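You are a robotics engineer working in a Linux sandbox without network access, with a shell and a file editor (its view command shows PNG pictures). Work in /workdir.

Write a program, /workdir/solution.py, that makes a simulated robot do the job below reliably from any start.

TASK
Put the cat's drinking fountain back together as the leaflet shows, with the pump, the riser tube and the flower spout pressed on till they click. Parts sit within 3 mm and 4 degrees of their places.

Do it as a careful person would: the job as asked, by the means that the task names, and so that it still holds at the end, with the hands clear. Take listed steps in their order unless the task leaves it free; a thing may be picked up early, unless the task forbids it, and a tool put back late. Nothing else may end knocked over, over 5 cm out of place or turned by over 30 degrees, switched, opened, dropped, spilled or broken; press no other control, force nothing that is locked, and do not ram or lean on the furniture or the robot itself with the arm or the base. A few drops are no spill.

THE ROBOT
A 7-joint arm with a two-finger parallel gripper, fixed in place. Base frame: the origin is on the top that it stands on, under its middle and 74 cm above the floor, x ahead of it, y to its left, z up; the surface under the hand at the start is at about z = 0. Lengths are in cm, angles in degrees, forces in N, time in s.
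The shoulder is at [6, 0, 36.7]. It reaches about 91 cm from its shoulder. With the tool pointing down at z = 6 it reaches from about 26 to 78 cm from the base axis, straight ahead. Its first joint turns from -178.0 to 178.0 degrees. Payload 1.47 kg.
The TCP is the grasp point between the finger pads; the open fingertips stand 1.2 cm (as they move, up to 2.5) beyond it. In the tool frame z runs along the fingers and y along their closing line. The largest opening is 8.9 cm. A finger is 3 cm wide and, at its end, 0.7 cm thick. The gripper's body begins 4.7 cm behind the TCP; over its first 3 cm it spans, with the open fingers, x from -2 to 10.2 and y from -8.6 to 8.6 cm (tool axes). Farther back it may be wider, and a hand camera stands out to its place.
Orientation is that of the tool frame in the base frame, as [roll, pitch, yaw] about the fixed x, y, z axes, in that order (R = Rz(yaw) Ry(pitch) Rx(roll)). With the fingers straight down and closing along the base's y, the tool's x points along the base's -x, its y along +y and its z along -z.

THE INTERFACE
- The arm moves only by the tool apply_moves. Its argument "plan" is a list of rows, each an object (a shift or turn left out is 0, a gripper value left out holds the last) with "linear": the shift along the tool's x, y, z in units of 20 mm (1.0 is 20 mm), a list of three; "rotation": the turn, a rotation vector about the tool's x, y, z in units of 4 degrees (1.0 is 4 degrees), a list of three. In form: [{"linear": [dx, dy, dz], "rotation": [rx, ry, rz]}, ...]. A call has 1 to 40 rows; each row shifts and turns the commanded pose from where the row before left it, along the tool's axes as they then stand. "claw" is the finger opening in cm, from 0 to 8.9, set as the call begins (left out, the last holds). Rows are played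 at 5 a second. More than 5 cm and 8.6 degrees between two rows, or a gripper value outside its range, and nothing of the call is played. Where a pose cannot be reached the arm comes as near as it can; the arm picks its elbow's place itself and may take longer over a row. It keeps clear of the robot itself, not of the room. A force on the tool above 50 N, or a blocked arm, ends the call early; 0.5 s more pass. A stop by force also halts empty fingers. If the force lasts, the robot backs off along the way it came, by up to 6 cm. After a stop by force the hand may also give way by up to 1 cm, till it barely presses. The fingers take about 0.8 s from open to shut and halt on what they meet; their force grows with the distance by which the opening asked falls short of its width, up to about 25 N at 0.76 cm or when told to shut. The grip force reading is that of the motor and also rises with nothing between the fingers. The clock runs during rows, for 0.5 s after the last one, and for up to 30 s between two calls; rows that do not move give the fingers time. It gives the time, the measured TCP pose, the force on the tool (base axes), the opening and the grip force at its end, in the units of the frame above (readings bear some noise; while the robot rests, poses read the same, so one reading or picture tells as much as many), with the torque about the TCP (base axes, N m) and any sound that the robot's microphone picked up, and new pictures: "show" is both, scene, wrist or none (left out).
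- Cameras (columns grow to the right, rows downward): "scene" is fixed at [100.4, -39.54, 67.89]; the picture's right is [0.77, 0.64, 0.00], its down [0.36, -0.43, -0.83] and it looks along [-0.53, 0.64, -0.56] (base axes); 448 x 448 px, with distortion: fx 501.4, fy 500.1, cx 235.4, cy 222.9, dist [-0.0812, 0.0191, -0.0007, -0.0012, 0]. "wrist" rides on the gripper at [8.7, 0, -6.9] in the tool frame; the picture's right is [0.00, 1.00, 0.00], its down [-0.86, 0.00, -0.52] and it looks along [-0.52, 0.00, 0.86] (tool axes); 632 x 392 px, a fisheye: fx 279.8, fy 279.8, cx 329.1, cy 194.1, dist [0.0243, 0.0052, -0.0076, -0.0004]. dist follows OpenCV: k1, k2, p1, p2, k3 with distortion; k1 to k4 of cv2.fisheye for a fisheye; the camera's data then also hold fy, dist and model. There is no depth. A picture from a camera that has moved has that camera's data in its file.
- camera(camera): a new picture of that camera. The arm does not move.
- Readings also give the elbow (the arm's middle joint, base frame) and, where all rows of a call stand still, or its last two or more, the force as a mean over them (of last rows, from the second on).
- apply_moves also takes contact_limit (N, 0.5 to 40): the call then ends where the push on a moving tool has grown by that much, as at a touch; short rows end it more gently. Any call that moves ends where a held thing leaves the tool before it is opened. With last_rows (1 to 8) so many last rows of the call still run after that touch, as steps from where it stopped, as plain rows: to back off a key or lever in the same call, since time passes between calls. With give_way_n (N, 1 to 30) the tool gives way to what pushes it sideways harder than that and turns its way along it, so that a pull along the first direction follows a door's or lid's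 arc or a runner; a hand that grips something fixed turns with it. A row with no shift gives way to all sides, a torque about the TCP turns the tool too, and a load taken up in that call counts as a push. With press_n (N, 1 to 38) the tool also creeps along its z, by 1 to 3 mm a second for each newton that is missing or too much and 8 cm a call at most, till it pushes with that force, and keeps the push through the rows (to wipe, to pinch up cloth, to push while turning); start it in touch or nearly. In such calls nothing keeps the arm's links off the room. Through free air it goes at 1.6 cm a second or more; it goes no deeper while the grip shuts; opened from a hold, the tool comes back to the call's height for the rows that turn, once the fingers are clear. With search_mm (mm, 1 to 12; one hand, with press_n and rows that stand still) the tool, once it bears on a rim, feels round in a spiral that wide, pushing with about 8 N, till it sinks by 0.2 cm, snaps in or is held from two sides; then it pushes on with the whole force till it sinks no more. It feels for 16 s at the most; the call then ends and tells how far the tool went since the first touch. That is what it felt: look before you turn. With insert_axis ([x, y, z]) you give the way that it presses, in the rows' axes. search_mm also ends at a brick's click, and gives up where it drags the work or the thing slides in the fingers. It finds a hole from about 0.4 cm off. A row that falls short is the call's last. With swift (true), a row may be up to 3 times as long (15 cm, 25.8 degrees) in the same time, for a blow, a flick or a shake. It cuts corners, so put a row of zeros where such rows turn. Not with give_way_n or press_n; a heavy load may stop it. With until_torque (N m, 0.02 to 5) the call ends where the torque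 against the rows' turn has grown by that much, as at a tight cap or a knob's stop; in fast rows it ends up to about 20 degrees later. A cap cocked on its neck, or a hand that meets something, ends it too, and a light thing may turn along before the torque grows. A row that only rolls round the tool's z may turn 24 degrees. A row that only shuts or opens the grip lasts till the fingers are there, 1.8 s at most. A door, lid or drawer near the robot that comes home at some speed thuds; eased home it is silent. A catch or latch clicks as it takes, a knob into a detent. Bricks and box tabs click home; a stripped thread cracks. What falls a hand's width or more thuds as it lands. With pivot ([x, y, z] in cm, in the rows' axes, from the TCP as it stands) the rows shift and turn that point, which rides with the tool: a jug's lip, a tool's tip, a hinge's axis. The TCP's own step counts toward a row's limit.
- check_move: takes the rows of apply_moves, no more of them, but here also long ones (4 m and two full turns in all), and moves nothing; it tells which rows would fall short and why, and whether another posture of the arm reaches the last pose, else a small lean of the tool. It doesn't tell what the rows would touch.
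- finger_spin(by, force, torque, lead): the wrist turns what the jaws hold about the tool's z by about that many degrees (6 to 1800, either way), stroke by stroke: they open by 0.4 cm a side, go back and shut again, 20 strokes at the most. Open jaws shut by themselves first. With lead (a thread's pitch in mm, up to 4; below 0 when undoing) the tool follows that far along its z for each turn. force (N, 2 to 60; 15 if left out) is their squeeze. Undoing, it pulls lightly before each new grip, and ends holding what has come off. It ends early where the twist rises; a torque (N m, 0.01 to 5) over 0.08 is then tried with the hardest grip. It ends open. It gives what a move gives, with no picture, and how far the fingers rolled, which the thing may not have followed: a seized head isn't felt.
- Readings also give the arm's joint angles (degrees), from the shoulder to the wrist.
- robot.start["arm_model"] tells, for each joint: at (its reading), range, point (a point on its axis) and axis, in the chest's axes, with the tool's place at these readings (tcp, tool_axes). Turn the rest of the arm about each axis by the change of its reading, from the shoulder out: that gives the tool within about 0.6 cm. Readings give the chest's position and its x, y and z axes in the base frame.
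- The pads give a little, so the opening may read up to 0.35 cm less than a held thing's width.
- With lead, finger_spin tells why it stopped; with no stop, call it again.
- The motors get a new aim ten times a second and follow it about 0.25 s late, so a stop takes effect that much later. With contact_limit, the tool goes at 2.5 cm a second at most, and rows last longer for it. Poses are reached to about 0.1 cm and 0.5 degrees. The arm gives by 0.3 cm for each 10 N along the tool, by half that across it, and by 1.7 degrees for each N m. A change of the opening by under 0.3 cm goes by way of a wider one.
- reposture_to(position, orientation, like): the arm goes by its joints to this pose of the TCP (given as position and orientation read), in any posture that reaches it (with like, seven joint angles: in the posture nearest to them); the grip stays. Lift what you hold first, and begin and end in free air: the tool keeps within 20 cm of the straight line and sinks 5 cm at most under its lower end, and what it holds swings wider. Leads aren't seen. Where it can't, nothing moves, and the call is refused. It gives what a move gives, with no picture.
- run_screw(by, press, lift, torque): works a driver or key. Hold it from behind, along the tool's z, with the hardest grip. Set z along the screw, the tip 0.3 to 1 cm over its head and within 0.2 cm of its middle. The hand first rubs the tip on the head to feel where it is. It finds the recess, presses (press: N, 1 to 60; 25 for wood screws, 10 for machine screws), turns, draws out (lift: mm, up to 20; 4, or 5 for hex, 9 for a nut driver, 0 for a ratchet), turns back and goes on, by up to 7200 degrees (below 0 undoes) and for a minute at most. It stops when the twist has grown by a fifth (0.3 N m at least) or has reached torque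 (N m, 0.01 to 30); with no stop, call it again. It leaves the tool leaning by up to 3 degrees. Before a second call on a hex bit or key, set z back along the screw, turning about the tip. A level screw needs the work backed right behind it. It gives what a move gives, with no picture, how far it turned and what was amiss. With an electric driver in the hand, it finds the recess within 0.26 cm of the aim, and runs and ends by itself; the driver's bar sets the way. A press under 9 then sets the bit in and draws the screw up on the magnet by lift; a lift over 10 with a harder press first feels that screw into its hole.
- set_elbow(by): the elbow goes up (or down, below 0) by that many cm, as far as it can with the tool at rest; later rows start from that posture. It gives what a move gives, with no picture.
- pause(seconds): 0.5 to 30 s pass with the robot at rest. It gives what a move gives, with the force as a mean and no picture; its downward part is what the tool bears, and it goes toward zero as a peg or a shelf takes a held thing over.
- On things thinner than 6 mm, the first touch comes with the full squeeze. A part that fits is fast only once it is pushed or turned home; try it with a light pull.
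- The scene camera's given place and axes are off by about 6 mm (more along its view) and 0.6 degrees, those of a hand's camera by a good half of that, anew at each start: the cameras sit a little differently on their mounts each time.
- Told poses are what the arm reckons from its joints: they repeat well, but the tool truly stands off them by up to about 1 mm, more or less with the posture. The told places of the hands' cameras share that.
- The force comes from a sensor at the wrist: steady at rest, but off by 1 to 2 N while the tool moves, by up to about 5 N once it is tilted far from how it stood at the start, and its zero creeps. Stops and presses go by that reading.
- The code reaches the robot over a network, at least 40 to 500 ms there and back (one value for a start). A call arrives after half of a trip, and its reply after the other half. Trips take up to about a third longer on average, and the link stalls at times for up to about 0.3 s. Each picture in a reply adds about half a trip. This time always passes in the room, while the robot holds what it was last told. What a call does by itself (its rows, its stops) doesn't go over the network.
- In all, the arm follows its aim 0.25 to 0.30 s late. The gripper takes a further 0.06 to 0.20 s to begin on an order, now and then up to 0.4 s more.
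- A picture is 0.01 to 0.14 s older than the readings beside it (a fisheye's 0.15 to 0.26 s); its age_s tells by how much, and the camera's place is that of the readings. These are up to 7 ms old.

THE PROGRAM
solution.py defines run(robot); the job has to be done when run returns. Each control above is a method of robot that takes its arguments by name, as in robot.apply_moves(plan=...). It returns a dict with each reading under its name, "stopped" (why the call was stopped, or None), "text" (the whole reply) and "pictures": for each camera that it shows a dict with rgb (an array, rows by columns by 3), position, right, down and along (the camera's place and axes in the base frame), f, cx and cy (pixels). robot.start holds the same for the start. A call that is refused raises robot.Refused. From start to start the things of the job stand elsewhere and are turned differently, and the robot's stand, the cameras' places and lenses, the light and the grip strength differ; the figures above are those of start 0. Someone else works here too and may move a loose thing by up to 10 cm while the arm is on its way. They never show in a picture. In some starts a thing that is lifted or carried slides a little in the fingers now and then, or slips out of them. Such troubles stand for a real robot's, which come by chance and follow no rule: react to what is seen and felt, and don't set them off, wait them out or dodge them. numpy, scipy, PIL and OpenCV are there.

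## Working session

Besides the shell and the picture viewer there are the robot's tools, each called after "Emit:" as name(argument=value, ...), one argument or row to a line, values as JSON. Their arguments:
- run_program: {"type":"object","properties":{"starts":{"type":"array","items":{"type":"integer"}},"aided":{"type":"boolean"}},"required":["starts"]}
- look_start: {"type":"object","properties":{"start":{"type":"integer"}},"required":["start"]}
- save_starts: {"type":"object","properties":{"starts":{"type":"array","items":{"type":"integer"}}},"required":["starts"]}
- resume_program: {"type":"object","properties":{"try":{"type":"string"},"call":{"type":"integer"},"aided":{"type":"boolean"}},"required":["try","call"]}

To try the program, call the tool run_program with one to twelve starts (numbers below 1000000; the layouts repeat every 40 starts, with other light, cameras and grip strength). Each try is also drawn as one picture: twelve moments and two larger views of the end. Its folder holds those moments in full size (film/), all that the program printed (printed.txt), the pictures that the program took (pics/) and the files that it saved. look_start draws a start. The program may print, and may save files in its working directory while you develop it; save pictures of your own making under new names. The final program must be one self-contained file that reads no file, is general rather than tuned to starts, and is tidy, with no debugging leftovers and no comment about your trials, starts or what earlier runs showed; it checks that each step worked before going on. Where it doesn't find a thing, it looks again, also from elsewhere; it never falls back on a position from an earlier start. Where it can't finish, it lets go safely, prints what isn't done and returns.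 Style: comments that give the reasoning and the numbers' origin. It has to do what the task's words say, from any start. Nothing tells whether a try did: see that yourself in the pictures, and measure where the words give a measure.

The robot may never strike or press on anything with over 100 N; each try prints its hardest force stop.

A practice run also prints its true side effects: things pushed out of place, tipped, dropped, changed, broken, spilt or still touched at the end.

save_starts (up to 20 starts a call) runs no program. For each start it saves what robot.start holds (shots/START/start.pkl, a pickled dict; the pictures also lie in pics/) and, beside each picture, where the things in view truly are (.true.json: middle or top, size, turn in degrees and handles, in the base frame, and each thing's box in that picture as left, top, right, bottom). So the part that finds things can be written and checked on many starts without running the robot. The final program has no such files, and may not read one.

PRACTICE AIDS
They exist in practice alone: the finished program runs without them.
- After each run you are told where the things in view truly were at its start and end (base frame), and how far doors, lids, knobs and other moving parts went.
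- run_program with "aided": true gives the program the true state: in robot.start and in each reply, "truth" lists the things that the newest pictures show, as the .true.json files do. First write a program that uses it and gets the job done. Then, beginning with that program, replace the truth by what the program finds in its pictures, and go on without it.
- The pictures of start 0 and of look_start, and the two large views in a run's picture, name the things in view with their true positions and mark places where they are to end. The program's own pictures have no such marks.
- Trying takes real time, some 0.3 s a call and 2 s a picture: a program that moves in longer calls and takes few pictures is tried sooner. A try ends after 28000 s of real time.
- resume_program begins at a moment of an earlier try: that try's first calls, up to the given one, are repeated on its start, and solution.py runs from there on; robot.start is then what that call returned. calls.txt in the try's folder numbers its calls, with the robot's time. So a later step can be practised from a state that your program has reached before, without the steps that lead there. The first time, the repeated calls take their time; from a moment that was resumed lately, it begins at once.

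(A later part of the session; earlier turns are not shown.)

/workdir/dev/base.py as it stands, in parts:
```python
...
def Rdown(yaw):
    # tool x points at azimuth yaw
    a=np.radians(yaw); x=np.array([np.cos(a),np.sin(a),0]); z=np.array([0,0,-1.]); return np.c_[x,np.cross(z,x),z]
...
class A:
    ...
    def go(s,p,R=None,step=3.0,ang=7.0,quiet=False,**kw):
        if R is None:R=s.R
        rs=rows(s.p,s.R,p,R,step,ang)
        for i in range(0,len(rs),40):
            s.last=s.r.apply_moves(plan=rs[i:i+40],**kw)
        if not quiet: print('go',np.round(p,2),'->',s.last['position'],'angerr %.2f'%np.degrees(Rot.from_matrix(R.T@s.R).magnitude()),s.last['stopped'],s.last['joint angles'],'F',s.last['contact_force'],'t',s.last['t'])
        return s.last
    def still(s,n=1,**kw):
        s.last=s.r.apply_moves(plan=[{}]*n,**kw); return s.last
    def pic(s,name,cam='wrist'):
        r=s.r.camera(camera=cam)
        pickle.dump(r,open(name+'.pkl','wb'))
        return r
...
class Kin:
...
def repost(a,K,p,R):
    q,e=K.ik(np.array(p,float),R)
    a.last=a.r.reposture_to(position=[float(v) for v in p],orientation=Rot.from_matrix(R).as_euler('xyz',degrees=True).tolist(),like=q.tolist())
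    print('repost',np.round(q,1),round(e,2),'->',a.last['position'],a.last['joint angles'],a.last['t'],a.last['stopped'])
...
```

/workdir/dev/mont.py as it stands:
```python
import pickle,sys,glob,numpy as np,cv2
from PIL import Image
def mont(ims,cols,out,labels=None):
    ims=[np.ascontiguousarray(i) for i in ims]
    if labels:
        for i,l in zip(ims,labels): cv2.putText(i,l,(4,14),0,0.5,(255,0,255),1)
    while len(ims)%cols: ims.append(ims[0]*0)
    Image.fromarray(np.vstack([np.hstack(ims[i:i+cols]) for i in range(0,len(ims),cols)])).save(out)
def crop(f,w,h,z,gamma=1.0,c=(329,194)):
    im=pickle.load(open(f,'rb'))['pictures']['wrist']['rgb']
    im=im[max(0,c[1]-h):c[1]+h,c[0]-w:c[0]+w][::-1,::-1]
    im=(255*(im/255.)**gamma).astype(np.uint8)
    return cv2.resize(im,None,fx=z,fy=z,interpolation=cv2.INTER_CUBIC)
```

View /workdir/view/a.png

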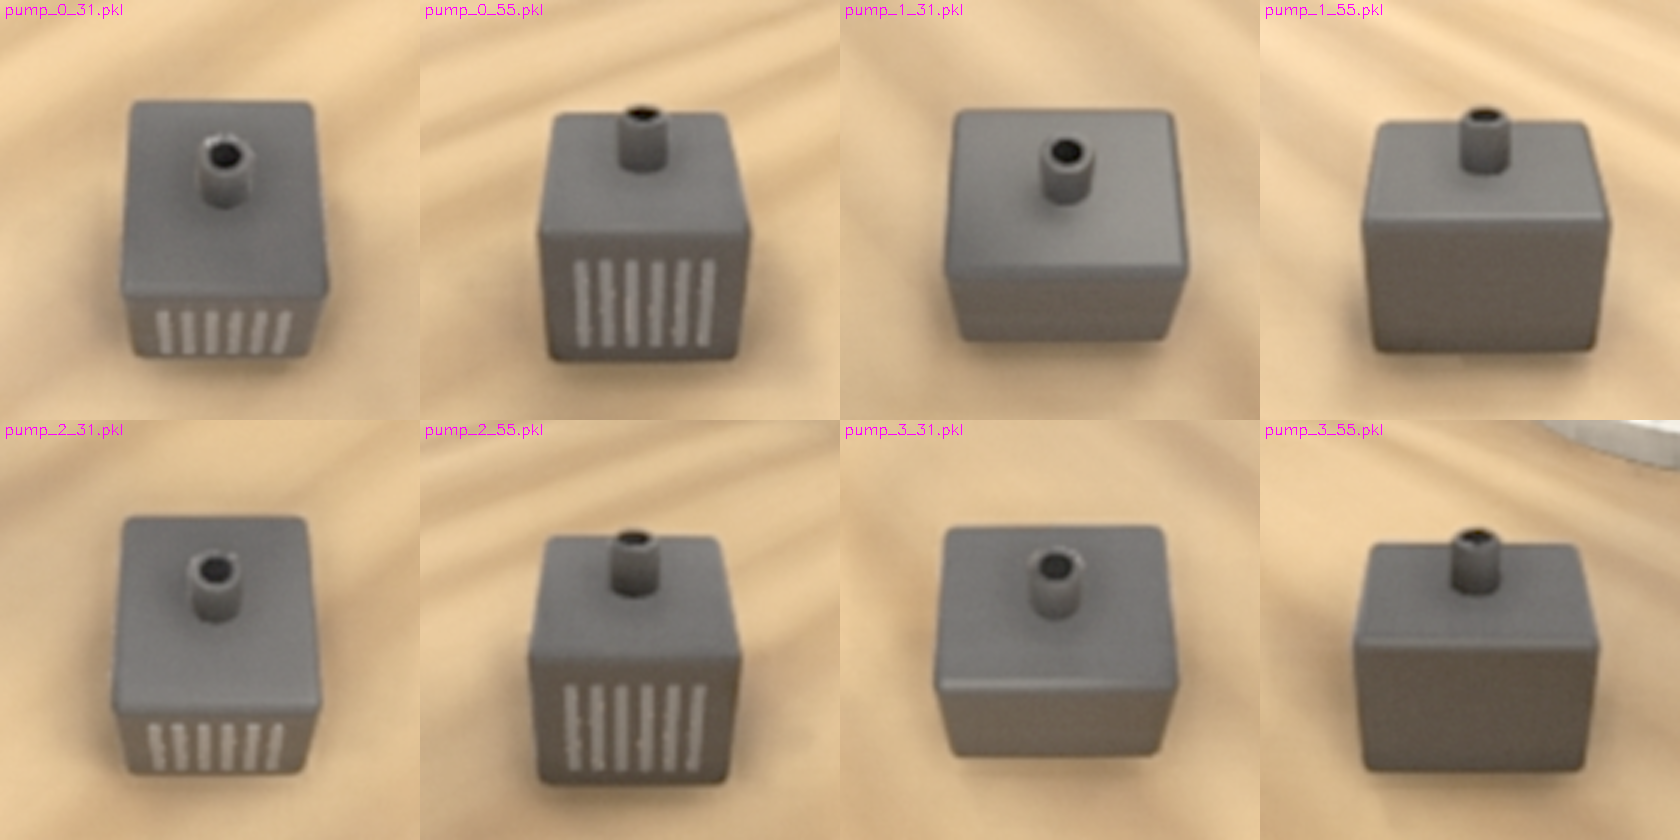

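View /workdir/view/b.png

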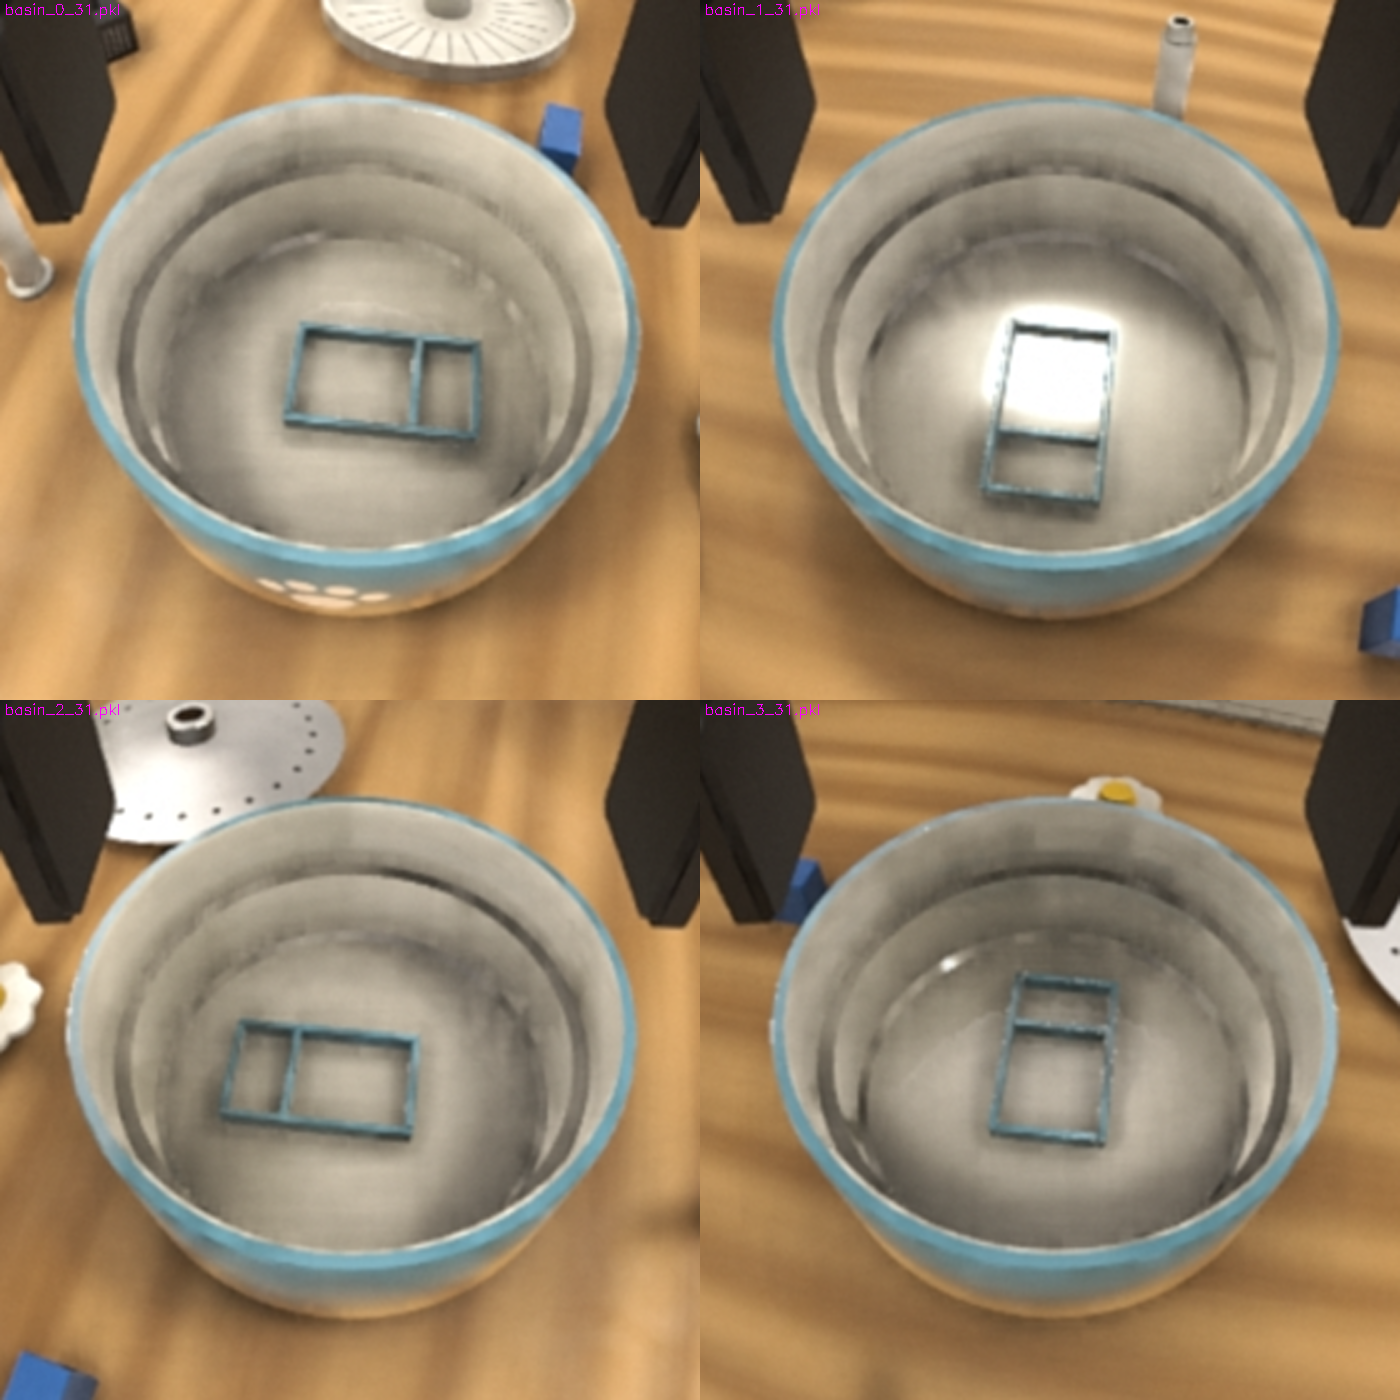

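```bash
cd /workdir; python3 - <<'E'
import sys;sys.path.insert(0,'/workdir/dev')
from mont import *
d='/workdir/runs/005_start10/'
fs=sorted(glob.glob(d+'tube*.pkl'))[:4]+sorted(glob.glob(d+'block*.pkl'))+sorted(glob.glob(d+'spout*.pkl'))
mont([crop(f,65,65,3.2,1) for f in fs],4,'/workdir/view/a.png',[f.split('/')[-1] for f in fs])
fs=[d+'lid_0_31.pkl',d+'carrier_0_31.pkl',d+'filter_0_31.pkl',d+'filter_1_31.pkl']
mont([crop(f,170,150,2.3) for f in fs],2,'/workdir/view/b.png',[f.split('/')[-1] for f in fs])
E
```

```text
(no output)
```

View /workdir/view/a.png

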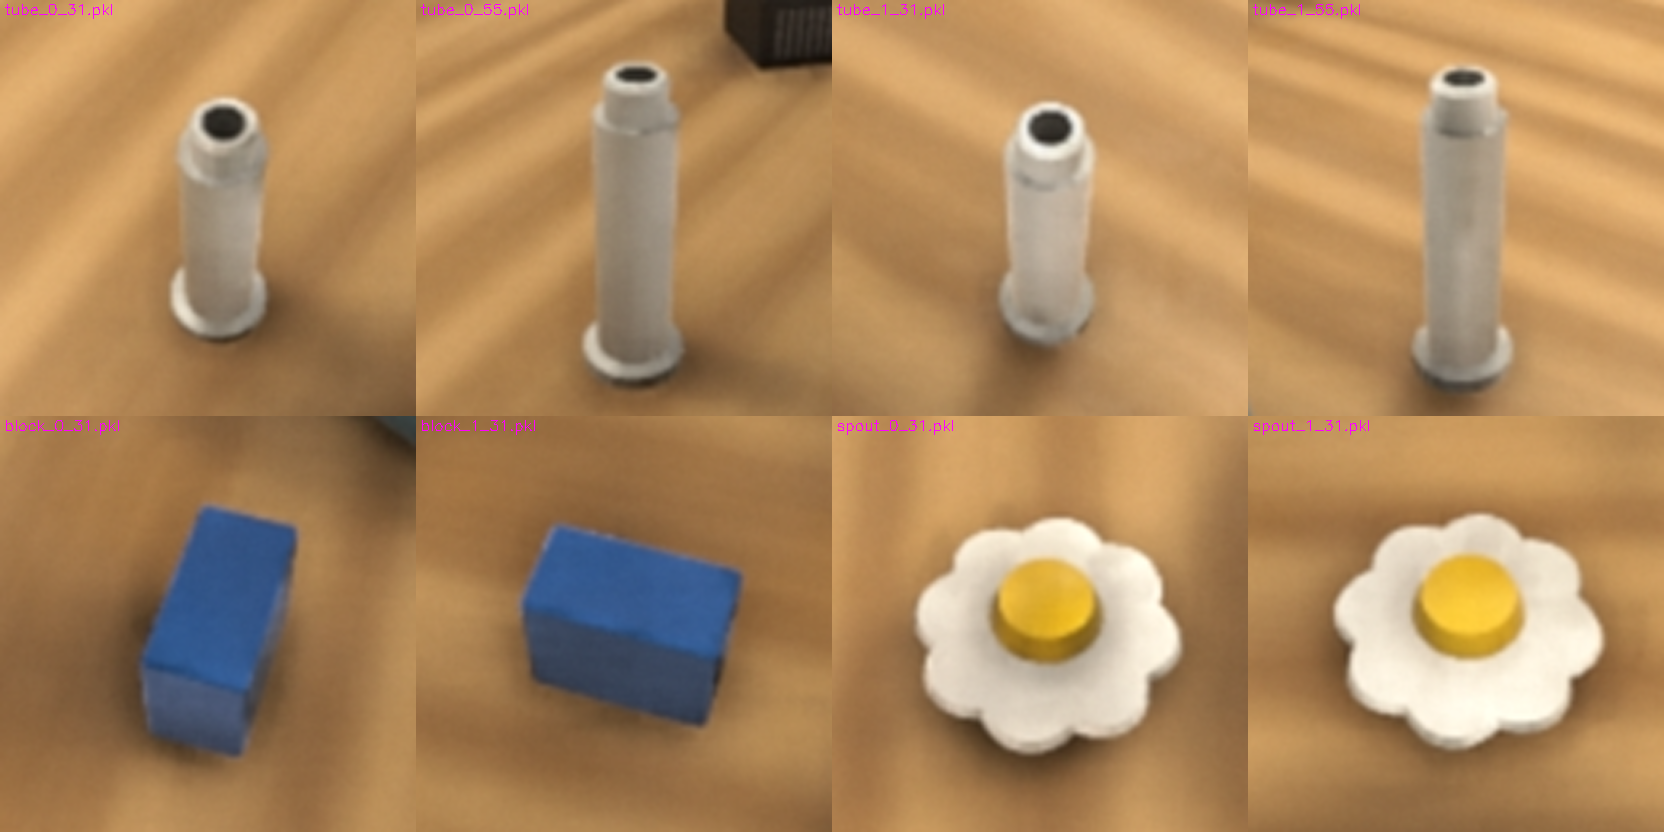

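View /workdir/view/b.png

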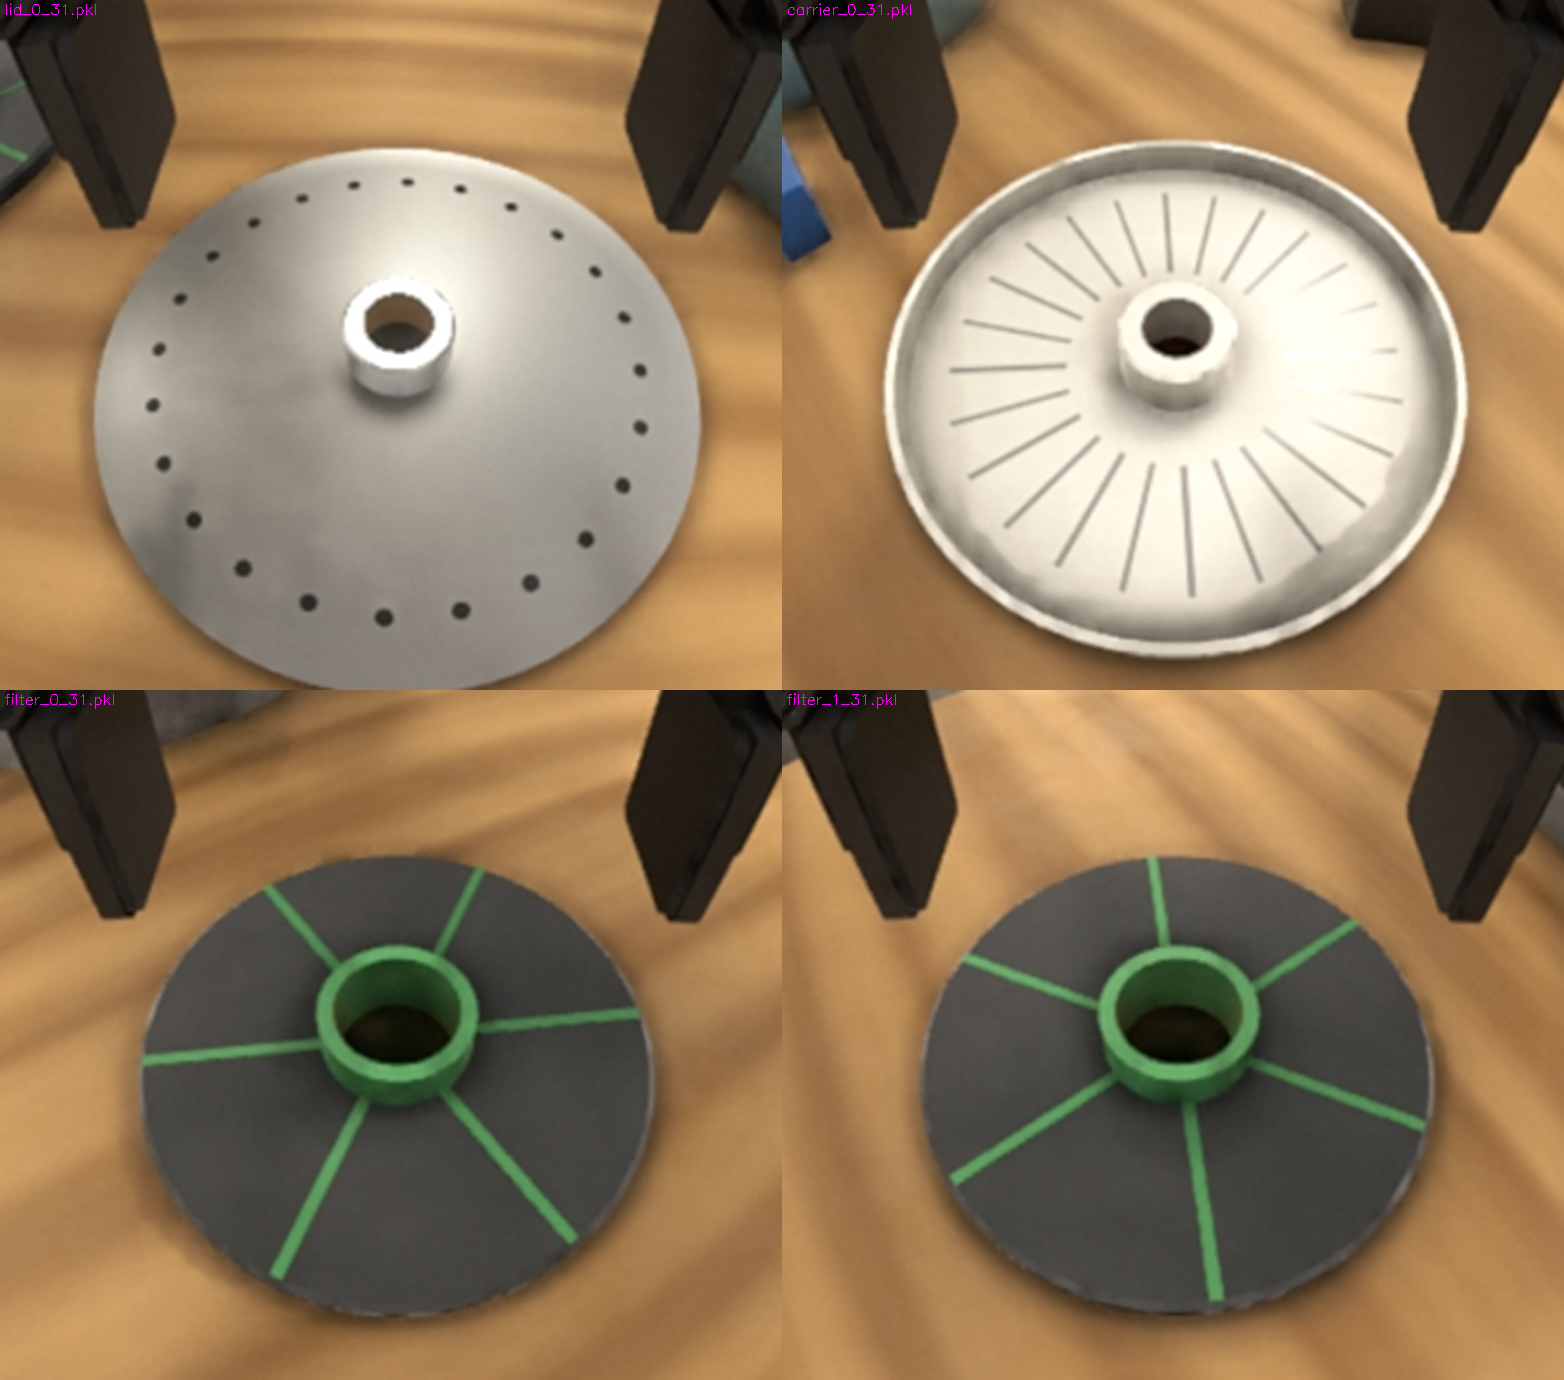

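```bash
cd /workdir; cat > dev/vis0.py <<'E'
import numpy as np, cv2, pickle, glob
from scipy.spatial.transform import Rotation as Rot
from scipy.ndimage import map_coordinates, gaussian_filter1d
from scipy.optimize import least_squares
class View:
    def __init__(s,pic):
        s.rgb=pic['rgb']; s.pos0=np.array(pic['position'],float); s.C0=Rot.from_matrix(np.c_[pic['right'],pic['down'],pic['along']]).as_matrix()
        s.f=np.array([pic['f'],pic.get('fy',pic['f'])]); s.c=np.array([pic['cx'],pic['cy']]); s.k=np.array(pic['dist']); s.fish=pic['model']=='fisheye'
        s.cal(np.zeros(6)); f=s.rgb.astype(np.float32); s.F={}
        r,g,b=f[...,0],f[...,1],f[...,2]; y=(r+g+b)/3
        s.F={'y':y,'blue':(b-r),'green':g-(r+b)/2,'cool':200*(b-r)/(y+20),'yellow':(r+g)/2-b}
    def cal(s,c): s.pos=s.pos0+s.C0@c[:3]; s.C=s.C0@Rot.from_rotvec(np.radians(c[3:])).as_matrix()
    def proj(s,P):
        q=(P-s.pos)@s.C; r=np.hypot(q[...,0],q[...,1])+1e-9; t=np.arctan2(r,q[...,2]); t2=t*t; k=s.k
        return q[...,:2]*(t*(1+t2*(k[0]+t2*(k[1]+t2*(k[2]+t2*k[3]))))/r)[...,None]*s.f+s.c
    def ray(s,uv):
        m=(np.array(uv,float)-s.c)/s.f; d=np.linalg.norm(m,axis=-1)+1e-9; t=d.copy(); k=s.k
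        for _ in range(10): t2=t*t; t=d/(1+t2*(k[0]+t2*(k[1]+t2*(k[2]+t2*k[3]))))
        return np.concatenate([m*(np.sin(t)/d)[...,None],np.cos(t)[...,None]],-1)@s.C.T
    def hit(s,uv,z):
        d=s.ray(uv); return s.pos+d*((z-s.pos[2])/d[...,2])[...,None]
def load(f): return View(pickle.load(open(f,'rb'))['pictures']['wrist'])
def circle(c,r,z,n=60,a0=0,a1=360):
    a=np.radians(np.linspace(a0,a1,n,endpoint=False)); o=np.c_[np.cos(a),np.sin(a),0*a]
    return np.r_[c[:2],z]+r*o, np.c_[-o[:,1],o[:,0],0*a], o
def seg(p,q,out,n=10):
    t=np.linspace(.12,.88,n)[:,None]; p=np.array(p,float);q=np.array(q,float)
    return p+t*(q-p), np.tile((q-p)/np.linalg.norm(q-p),(n,1)), np.tile(out,(n,1))
def measure(v,cur,ch,sign,w,ridge=False):
    P,T,O=cur; u=v.proj(P); t=v.proj(P+.01*T)-u; t/=np.linalg.norm(t,axis=1)[:,None]; n=np.c_[-t[:,1],t[:,0]]
    n*=np.sign(((v.proj(P+.01*O)-u)*n).sum(1))[:,None]
    s=np.arange(-w-3,w+3.01,.25); pr=0
    for d in(-1,0,1):
        xy=u[:,None]+s[None,:,None]*n[:,None]+d*t[:,None]; pr=pr+map_coordinates(v.F[ch],[xy[...,1],xy[...,0]],order=1,mode='nearest')/3
    g=(-gaussian_filter1d(pr,4,axis=1,order=2)*16 if ridge else gaussian_filter1d(pr,2.5,axis=1,order=1)*4)*sign
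    g=g[:,12:-12]; s=s[12:-12]; i=np.clip(g.argmax(1),1,len(s)-2); k=np.arange(len(i)); a,b,c=g[k,i-1],g[k,i],g[k,i+1]
    off=s[i]+.25*np.clip((a-c)/(2*(a-2*b+c)-1e-9),-1,1)
    return u+off[:,None]*n,n,(b>2)&(b>=a)&(b>=c)
def fit(views,model,x0,sig,ws=(8,5,3,2,2),verbose=True):
    names=list(x0); x=np.array([x0[n] for n in names],float); s=np.array([sig.get(n,0) for n in names]); free=s>0; xp=x.copy()
    def setup(x):
        d=dict(zip(names,x)); c=np.array([d['c%d'%i] for i in range(6)])
        for _,v in views: v.cal(c)
        return d
    for w in ws:
        d=setup(x); M=[[measure(v,c[0],c[1],c[2],w,len(c)>3) for c in model(d,k,v)] for k,v in views]
        def res(y):
            xx=x.copy(); xx[free]=y; d=setup(xx); o=[]
            for (k,v),m in zip(views,M):
                for c,(q,n,ok) in zip(model(d,k,v),m): o.append((((v.proj(c[0][0])-q)*n).sum(1))[ok])
            return np.concatenate(o+[.3*(y-xp[free])/s[free]])
        r=least_squares(res,x[free],loss='cauchy',f_scale=max(.3,w/6),max_nfev=15); x[free]=r.x
    d=setup(x)
    if verbose: print('med res',np.median(np.abs(r.fun)),{n:round(float(d[n]),3) for n,f in zip(names,free) if f})
    return d,M
def draw(v,curs,z=4,box=None):
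    im=cv2.resize(v.rgb,None,fx=z,fy=z,interpolation=cv2.INTER_CUBIC); U=np.vstack([v.proj(c[0][0]) for c in curs])
    for u in U: cv2.circle(im,tuple(int(a) for a in (u+.5)*z),1,(255,0,0),-1)
    c=(U.min(0)+U.max(0))/2*z; h=box or int((U.max(0)-U.min(0)).max()*z/2+20)
    return cv2.getRectSubPix(im,(2*h,2*h),(float(c[0]),float(c[1])))
E
cat > dev/meas.py <<'E'
from vis0 import *
from mont import mont
D='/workdir/runs/005_start10/'
def rz(a): return Rot.from_euler('z',a,degrees=True).as_matrix()
def boxsil(v,c,yaw,hx,hy,z0,z1,ch,sign):
    R=rz(yaw); c=np.r_[c[:2],(z0+z1)/2]; h=np.array([hx,hy,(z1-z0)/2]); out=[]
    e=R.T@(v.pos0-c)
    for i in range(3):
        j,k=(i+1)%3,(i+2)%3
        for a in(-1,1):
            for b in(-1,1):
                if (a*e[j]>h[j]+.6)!=(b*e[k]>h[k]+.6):
                    p=np.zeros(3);p[j]=a*h[j];p[k]=b*h[k];q=p.copy();p[i]=-h[i];q[i]=h[i];o=np.zeros(3);o[j]=a;o[k]=b
                    out.append((seg(c+R@p,c+R@q,R@o,8),ch,sign))
    return out
def model(d,k,v):
    c=np.array([d[k+'x'],d[k+'y'],0]); az=np.degrees(np.arctan2(*(v.pos0-np.array(X0c[k]))[1::-1]))
    if k=='basin':
        R=rz(d['basinw']); o=[(circle(c,d['ri'],d['rz'],80,az+40,az+320),'blue',1),(circle(c,d['ro'],d['rz'],50,az+80,az+280),'blue',-1)]
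        z=d['fz']
        for x in('fx0','fx1','fx2'): o.append((seg(c+R@[d[x],-d['fy'],z],c+R@[d[x],d['fy'],z],R@[1,0,0]),'blue',1,'r'))
        for s in(-1,1): o.append((seg(c+R@[d['fx0'],s*d['fy'],z],c+R@[d['fx2'],s*d['fy'],z],R@[0,1,0],20),'blue',1,'r'))
        return o
    if k=='pump': return boxsil(v,c,d['pumpw'],d['phx'],d['phy'],d['pz0'],d['pz1'],'y',1)+[(circle(c,d['pr'],d['pz2'],16),'y',1)]
    if k=='block': return boxsil(v,c,d['blockw'],d['bhx'],d['bhy'],0,d['bz1'],'blue',-1)
    if k=='tube': return [(circle(c,d['tr'],d['tz'],20),'y',1),(circle(c,d['tfr'],d['tfz'],12,az-80,az+80),'y',-1)]
    if k=='spout': return [(circle(c,d['sr'],d['sz'],20,az-100,az+100),'yellow',-1),(circle(c,d['sr2'],d['sz2'],12,az+130,az+230),'yellow',-1)]
    if k=='lid': return [(circle(c,d['lr'],d['lz'],60),'blue',-1),(circle(c,d['lhr'],d['lhz'],20),'y',1)]
    if k=='carrier': return [(circle(c,d['cr'],d['cz'],60,az+60,az+300),'blue',-1),(circle(c,d['chr'],d['chz'],20),'y',1)]
    if k=='filter': return [(circle(c,d['gr'],d['gz'],60,az+60,az+300),'blue',-1),(circle(c,d['ghr'],d['ghz'],30),'y',1),(circle(c,d['gho'],d['ghz'],30),'y',-1)]
X0c=dict(basin=(47.1,8.5,0),pump=(47.2,35.9,0),block=(61.9,13.4,0),tube=(38.1,20.9,0),spout=(57.9,-2.3,0),lid=(42.4,-14.8,0),carrier=(66.6,27.3,0),filter=(19.9,-21.8,0))
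x0={};sig={}
for k,c in X0c.items(): x0[k+'x'],x0[k+'y']=c[:2]
for i in range(6): x0['c%d'%i]=0
x0.update(basinw=-40,pumpw=-88,blockw=131,ri=8.15,ro=8.5,rz=7.2,fz=.6,fx0=-2.25,fx1=2.25,fx2=4.5,fy=1.95,phx=2,phy=1.7,pz0=0.1,pz1=3.0,pr=.25,pz2=3.9,bhx=.9,bhy=1.7,bz1=2.8,tr=.36,tz=7.,tfr=1.07,tfz=.3,sr=.9,sz=2.1,sr2=.75,sz2=2.7,lr=8.6,lz=.15,lhr=.9,lhz=2.7,cr=7.75,cz=1.3,chr=.9,chz=2.0,gr=7,gz=.8,ghr=1.6,gho=2.0,ghz=2.3)
V={k:[(k,load(f)) for f in sorted(glob.glob(D+k+'_*.pkl'))] for k in X0c}
sig={'c%d'%i:.4 for i in range(6)}
d,_=fit(V['basin']+V['lid']+V['block'],model,x0,sig,(10,6,3))
sig.update({k+a:.2 for k in('basin','pump','tube') for a in'xy'},basinw=1,pumpw=1,**{n:.3 for n in 'ri ro fz fx0 fx1 fx2 fy phx phy pz0 pz1 pr pz2 tr tfr tfz'.split()})
d,_=fit(V['basin']+V['pump']+V['tube'],model,d,sig,(5,3,2,2))
for k,ns in dict(block='blockw bhx bhy bz1',spout='sr sz sr2 sz2',lid='lr lz lhr lhz',carrier='cr cz chr chz',filter='gr gz ghr gho ghz').items():
    d,_=fit(V[k],model,d,{n:.5 for n in ns.split()+[k+'x',k+'y']},(6,4,3,2))
ims=[cv2.resize(draw(V[k][i][1],model(d,k,V[k][i][1])),(500,500),interpolation=cv2.INTER_AREA) for k,i in(('basin',0),('pump',0),('pump',3),('tube',1),('block',0),('spout',0),('lid',0),('carrier',0),('filter',0))]
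mont(ims,3,'/workdir/view/a.png')
pickle.dump(d,open('/workdir/dev/geo.pkl','wb'))
E
cd dev; time python3 meas.py
```

```text
med res 0.5966329525133333 {'c0': 0.219, 'c1': 0.046, 'c2': -0.088, 'c3': -0.019, 'c4': -0.034, 'c5': -0.242}
med res 0.17190629370018787 {'basinx': 47.136, 'basiny': 8.456, 'pumpx': 47.226, 'pumpy': 35.893, 'tubex': 38.14, 'tubey': 20.837, 'c0': 0.21, 'c1': -0.069, 'c2': 0.323, 'c3': -0.527, 'c4': -0.01, 'c5': -0.217, 'basinw': -39.844, 'pumpw': -87.659, 'ri': 8.005, 'ro': 8.429, 'fz': 1.37, 'fx0': -2.196, 'fx1': 2.199, 'fx2': 4.382, 'fy': 1.9, 'phx': 1.922, 'phy': 1.631, 'pz0': 0.138, 'pz1': 2.935, 'pr': 0.261, 'pz2': 3.932, 'tr': 0.349, 'tfr': 1.086, 'tfz': 0.435}
med res 0.16971407781547593 {'blockx': 61.906, 'blocky': 13.334, 'blockw': 131.308, 'bhx': 0.85, 'bhy': 1.646, 'bz1': 2.762}
med res 0.05006576911895223 {'spoutx': 57.946, 'spouty': -2.375, 'sr': 0.938, 'sz': 1.997, 'sr2': 0.772, 'sz2': 2.518}
med res 0.11805650708359701 {'lidx': 42.447, 'lidy': -14.874, 'lr': 8.558, 'lz': 0.763, 'lhr': 0.862, 'lhz': 2.724}
med res 0.10271340744752917 {'carrierx': 66.563, 'carriery': 27.284, 'cr': 7.704, 'cz': 1.464, 'chr': 0.865, 'chz': 2.039}
med res 0.09024449390152253 {'filterx': 19.889, 'filtery': -21.87, 'gr': 6.941, 'gz': 0.846, 'ghr': 1.544, 'gho': 1.957, 'ghz': 2.32}
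real	0m5.959s
user	0m7.971s
sys	0m0.261s
```

View /workdir/view/a.png

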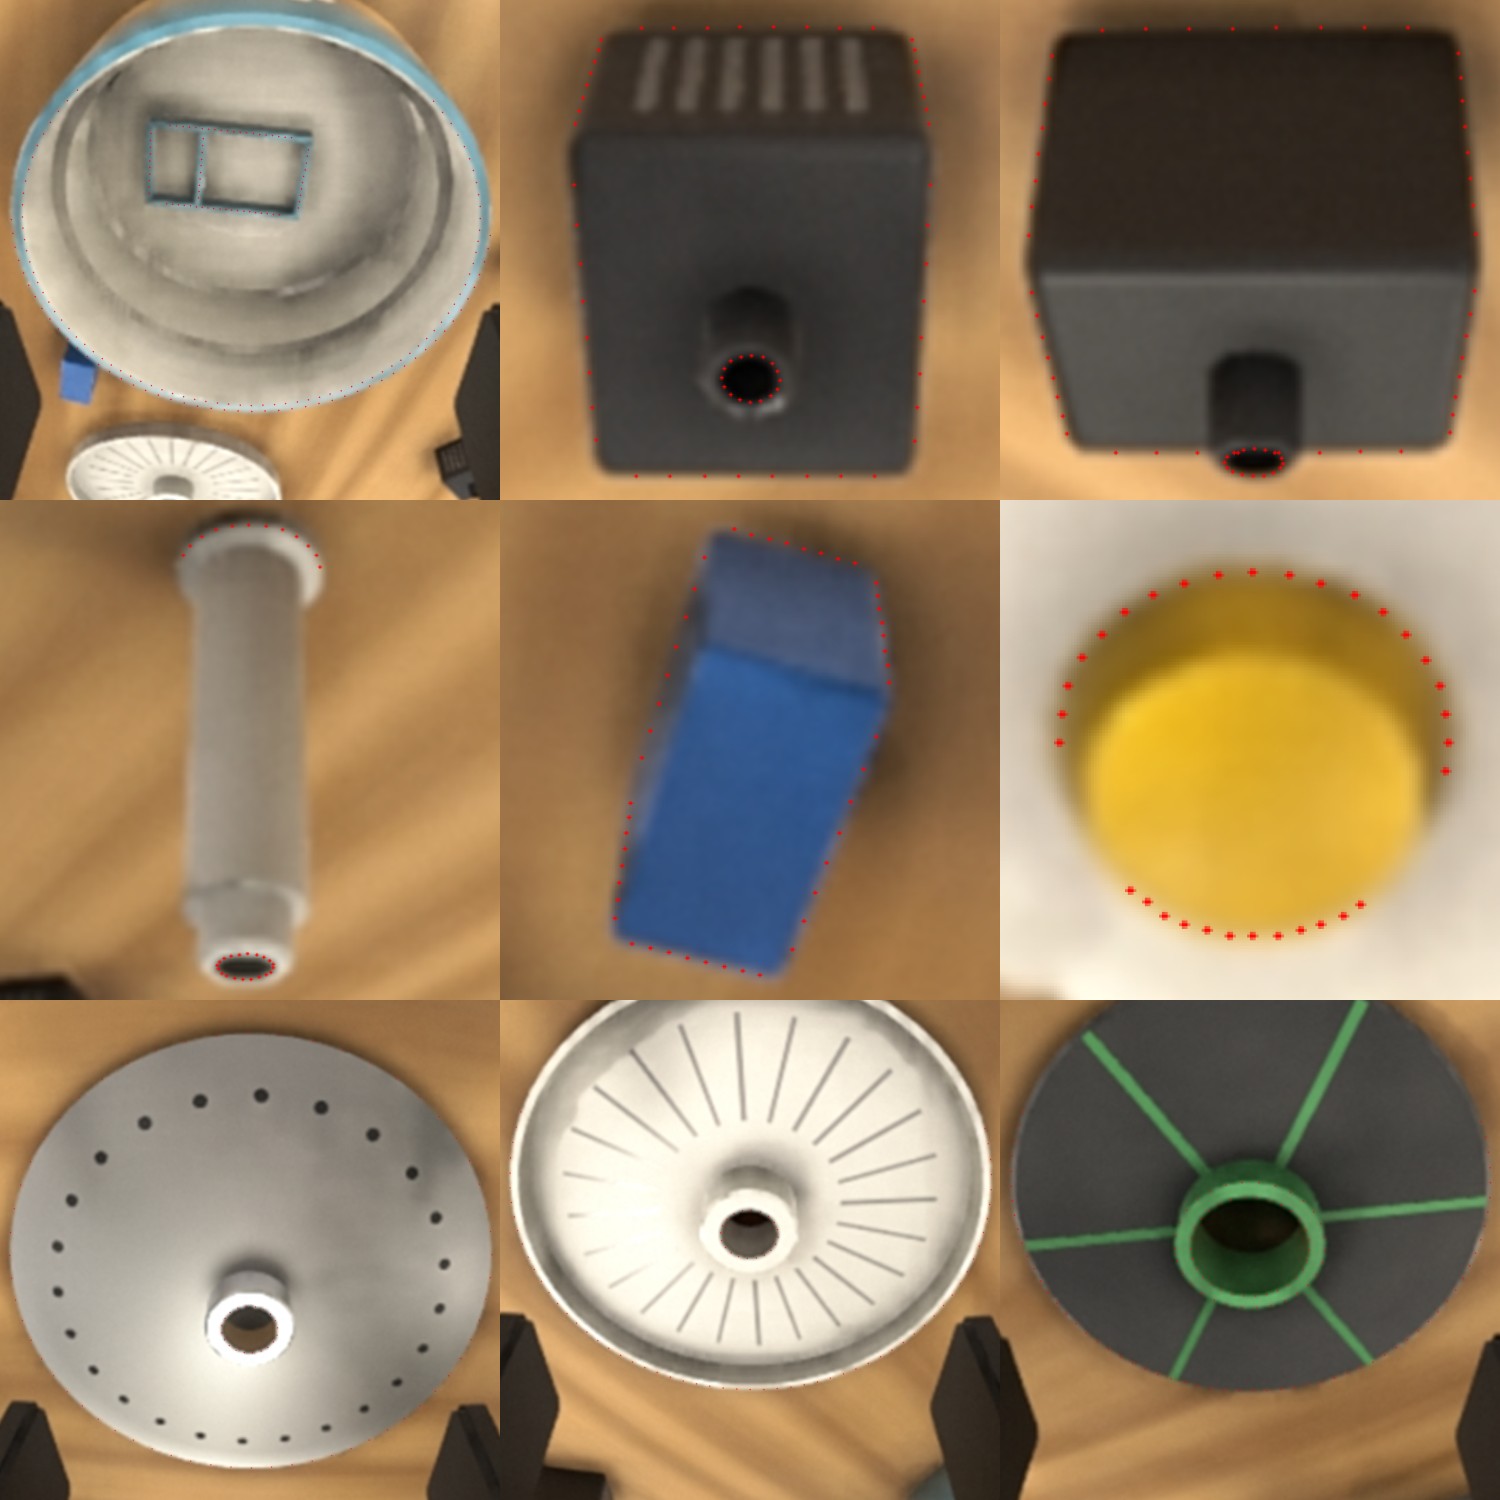

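```bash
cd /workdir; cat dev/base.py > solution.py; cat >> solution.py <<'E'
def run(robot):
    a=A(robot);K=Kin(robot.start)
    repost(a,K,[30,-2,30],Rdown(0))
    p=np.array([30,-2,10.]);R=Rdown(0)
    a.go(p,R)
    for i in range(3): a.still(2); print('still',a.last['position'],a.last['orientation'],a.last['t'])
    for i in range(4): a.go(p,R); print(a.last['orientation'])
    for i in range(6): a.go(a.p+[.03,0,0],R)
    for i in range(3): a.go(a.p+[0,.1,0],R)
    for g in (8.9,7,5.5,4.5,3.4,2.6,1.5,0):
        a.go([30,-2,3.3],R,claw=g); a.still(5); 
        a.pic('gap%s'%g)
        a.go([30,-2,0.5],R,step=.1,contact_limit=3,quiet=True); t=a.last['text']; p1=a.p; a.still(3)
        print('gap',g,a.last['finger_gap'],a.last['grasp_force'],'z',p1[2],a.p[2],a.last['contact_force'])
    print(t)
    a.go([30,-2,20],R)
    print(robot.check_move(plan=[{'linear':[30,0,5],'rotation':[0,0,0]}]))
    a.last=robot.set_elbow(by=-5);print(a.last['text'])
    a.last=robot.set_elbow(by=20);print(a.last['text'])
E
```

```text
(no output)
```

Emit:
run_program(
  starts=[10],
  aided=true,
)

```text
start 10: the program ran to its end; ended at 86 s after 62 calls; force stops 0; side effects: none; picture: runs/006_start10/film.png
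truly, at the start (base frame, cm): fountain basin middle [47.1, 8.5, 3.6], turned -40.0 degrees; foam block middle [61.9, 13.4, 1.4], turned 131.0 degrees; filter carrier middle [66.6, 27.3, 1.0], turned -127.0 degrees; carbon filter middle [19.9, -21.8, 1.2], turned -161.0 degrees; steel drinking lid middle [42.4, -14.8, 1.4], turned -135.0 degrees; cordless pump middle [47.2, 35.9, 2.0], turned -88.0 degrees; riser tube middle [38.1, 20.9, 3.5], turned -21.0 degrees; flower spout middle [57.9, -2.3, 1.4], turned -147.0 degrees
truly, at the end (base frame, cm): fountain basin middle [47.1, 8.5, 3.6], turned -40.0 degrees; foam block middle [61.9, 13.4, 1.4], turned 131.0 degrees; filter carrier middle [66.6, 27.3, 1.0], turned -127.0 degrees; carbon filter middle [19.9, -21.8, 1.2], turned -161.0 degrees; steel drinking lid middle [42.4, -14.8, 1.4], turned -135.0 degrees; cordless pump middle [47.2, 35.9, 2.0], turned -88.0 degrees; riser tube middle [38.1, 20.9, 3.5], turned -21.0 degrees; flower spout middle [57.9, -2.3, 1.4], turned -147.0 degrees
chest axes: [[1.0, 0.0, 0.0], [0.0, 1.0, 0.0], [0.0, 0.0, 1.0]]
stopped in row 11: the force on the tool changed by as much as was asked; the commanded pose now lies on the row's line, as far along as the tool got
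go [30 -2 20] -> [29.85, -1.97, 20.0] angerr 0.10 None [3.9, -37.7, -10.7, 171.7, -9.1, 45.7, 1.8] F [-0.4, 0.0, 0.3] t 83.1
{'stopped': None, 'text': 'would fall short: row 1 (row 1: the arm is stretched; short by 11.6 cm and 0.0 degrees; no clear posture reaches the last pose from here)', 'would fall short': 'row 1 (row 1: the arm is stretched; short by 11.6 cm and 0.0 degrees; no clear posture reaches the last pose from here)', 'truth': [{'name': 'fountain basin', 'centre': [47.1, 8.5, 3.6], 'size': [17.0, 17.0, 7.2], 'yaw': -40.0, 'tilt': 0, 'foot_top_z': [0.0, 7.2]}, {'name': 'foam block', 'centre': [61.9, 13.4, 1.4], 'size': [1.8, 3.4, 2.8], 'yaw': 131.0, 'tilt': 0, 'foot_top_z': [0.0, 2.8]}, {'name': 'filter carrier', 'centre': [66.6, 27.3, 1.0], 'size': [15.5, 15.5, 2.0], 'yaw': -127.0, 'tilt': 0, 'foot_top_z': [0.0, 2.0]}, {'name': 'carbon filter', 'centre': [19.9, -21.8, 1.2], 'size': [14.0, 14.0, 2.3], 'yaw': -161.0, 'tilt': 0, 'foot_top_z': [0.0, 2.3]}, {'name': 'steel drinking lid', 'centre': [42.4, -14.8, 1.4], 'size': [17.2, 17.2, 2.7], 'yaw': -135.0, 'tilt': 0, 'foot_top_z': [0.0, 2.7]}, {'name': 'cordless pump', 'centre': [47.2, 35.9, 2.0], 'size': [4.0, 3.4, 3.9], 'yaw': -88.0, 'tilt': 0, 'foot_top_z': [0.0, 3.9]}, {'name': 'riser tube', 'centre': [38.1, 20.9, 3.5], 'size': [2.2, 2.1, 7.0], 'yaw': -21.0, 'tilt': 0, 'foot_top_z': [0.0, 7.0]}, {'name': 'flower spout', 'centre': [57.9, -2.3, 1.4], 'size': [4.5, 4.5, 2.7], 'yaw': -147.0, 'tilt': 0, 'foot_top_z': [0.0, 2.7]}], 'pictures': {}}
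t: 84.7
position: [29.89, -1.96, 20.01]
orientation: [-179.9, 0.0, 0.0]
contact_force: [0.3, 0.2, 0.1]
torque: [-0.01, 0.04, 0.0]
finger_gap: 0.0
grasp_force: 19.6
joint angles: [36.2, -49.4, -48.1, 169.0, -42.1, 57.1, 26.5]
elbow: [-7.78, -14.9, 58.51]
chest position: [0.0, 0.0, 36.7]
chest axes: [[1.0, 0.0, 0.0], [0.0, 1.0, 0.0], [0.0, 0.0, 1.0]]
t: 86.1
position: [29.88, -1.99, 19.99]
orientation: [180.0, 0.1, -0.1]
contact_force: [0.2, 0.1, -0.2]
torque: [-0.02, 0.03, 0.0]
finger_gap: 0.0
grasp_force: 19.8
joint angles: [6.6, -37.7, -14.0, 171.4, -11.9, 46.1, 3.8]
elbow: [-7.59, -2.91, 62.99]
out of reach, approached as far as the arm can: row 1
chest position: [0.0, 0.0, 36.7]
chest axes: [[1.0, 0.0, 0.0], [0.0, 1.0, 0.0], [0.0, 0.0, 1.0]]
```

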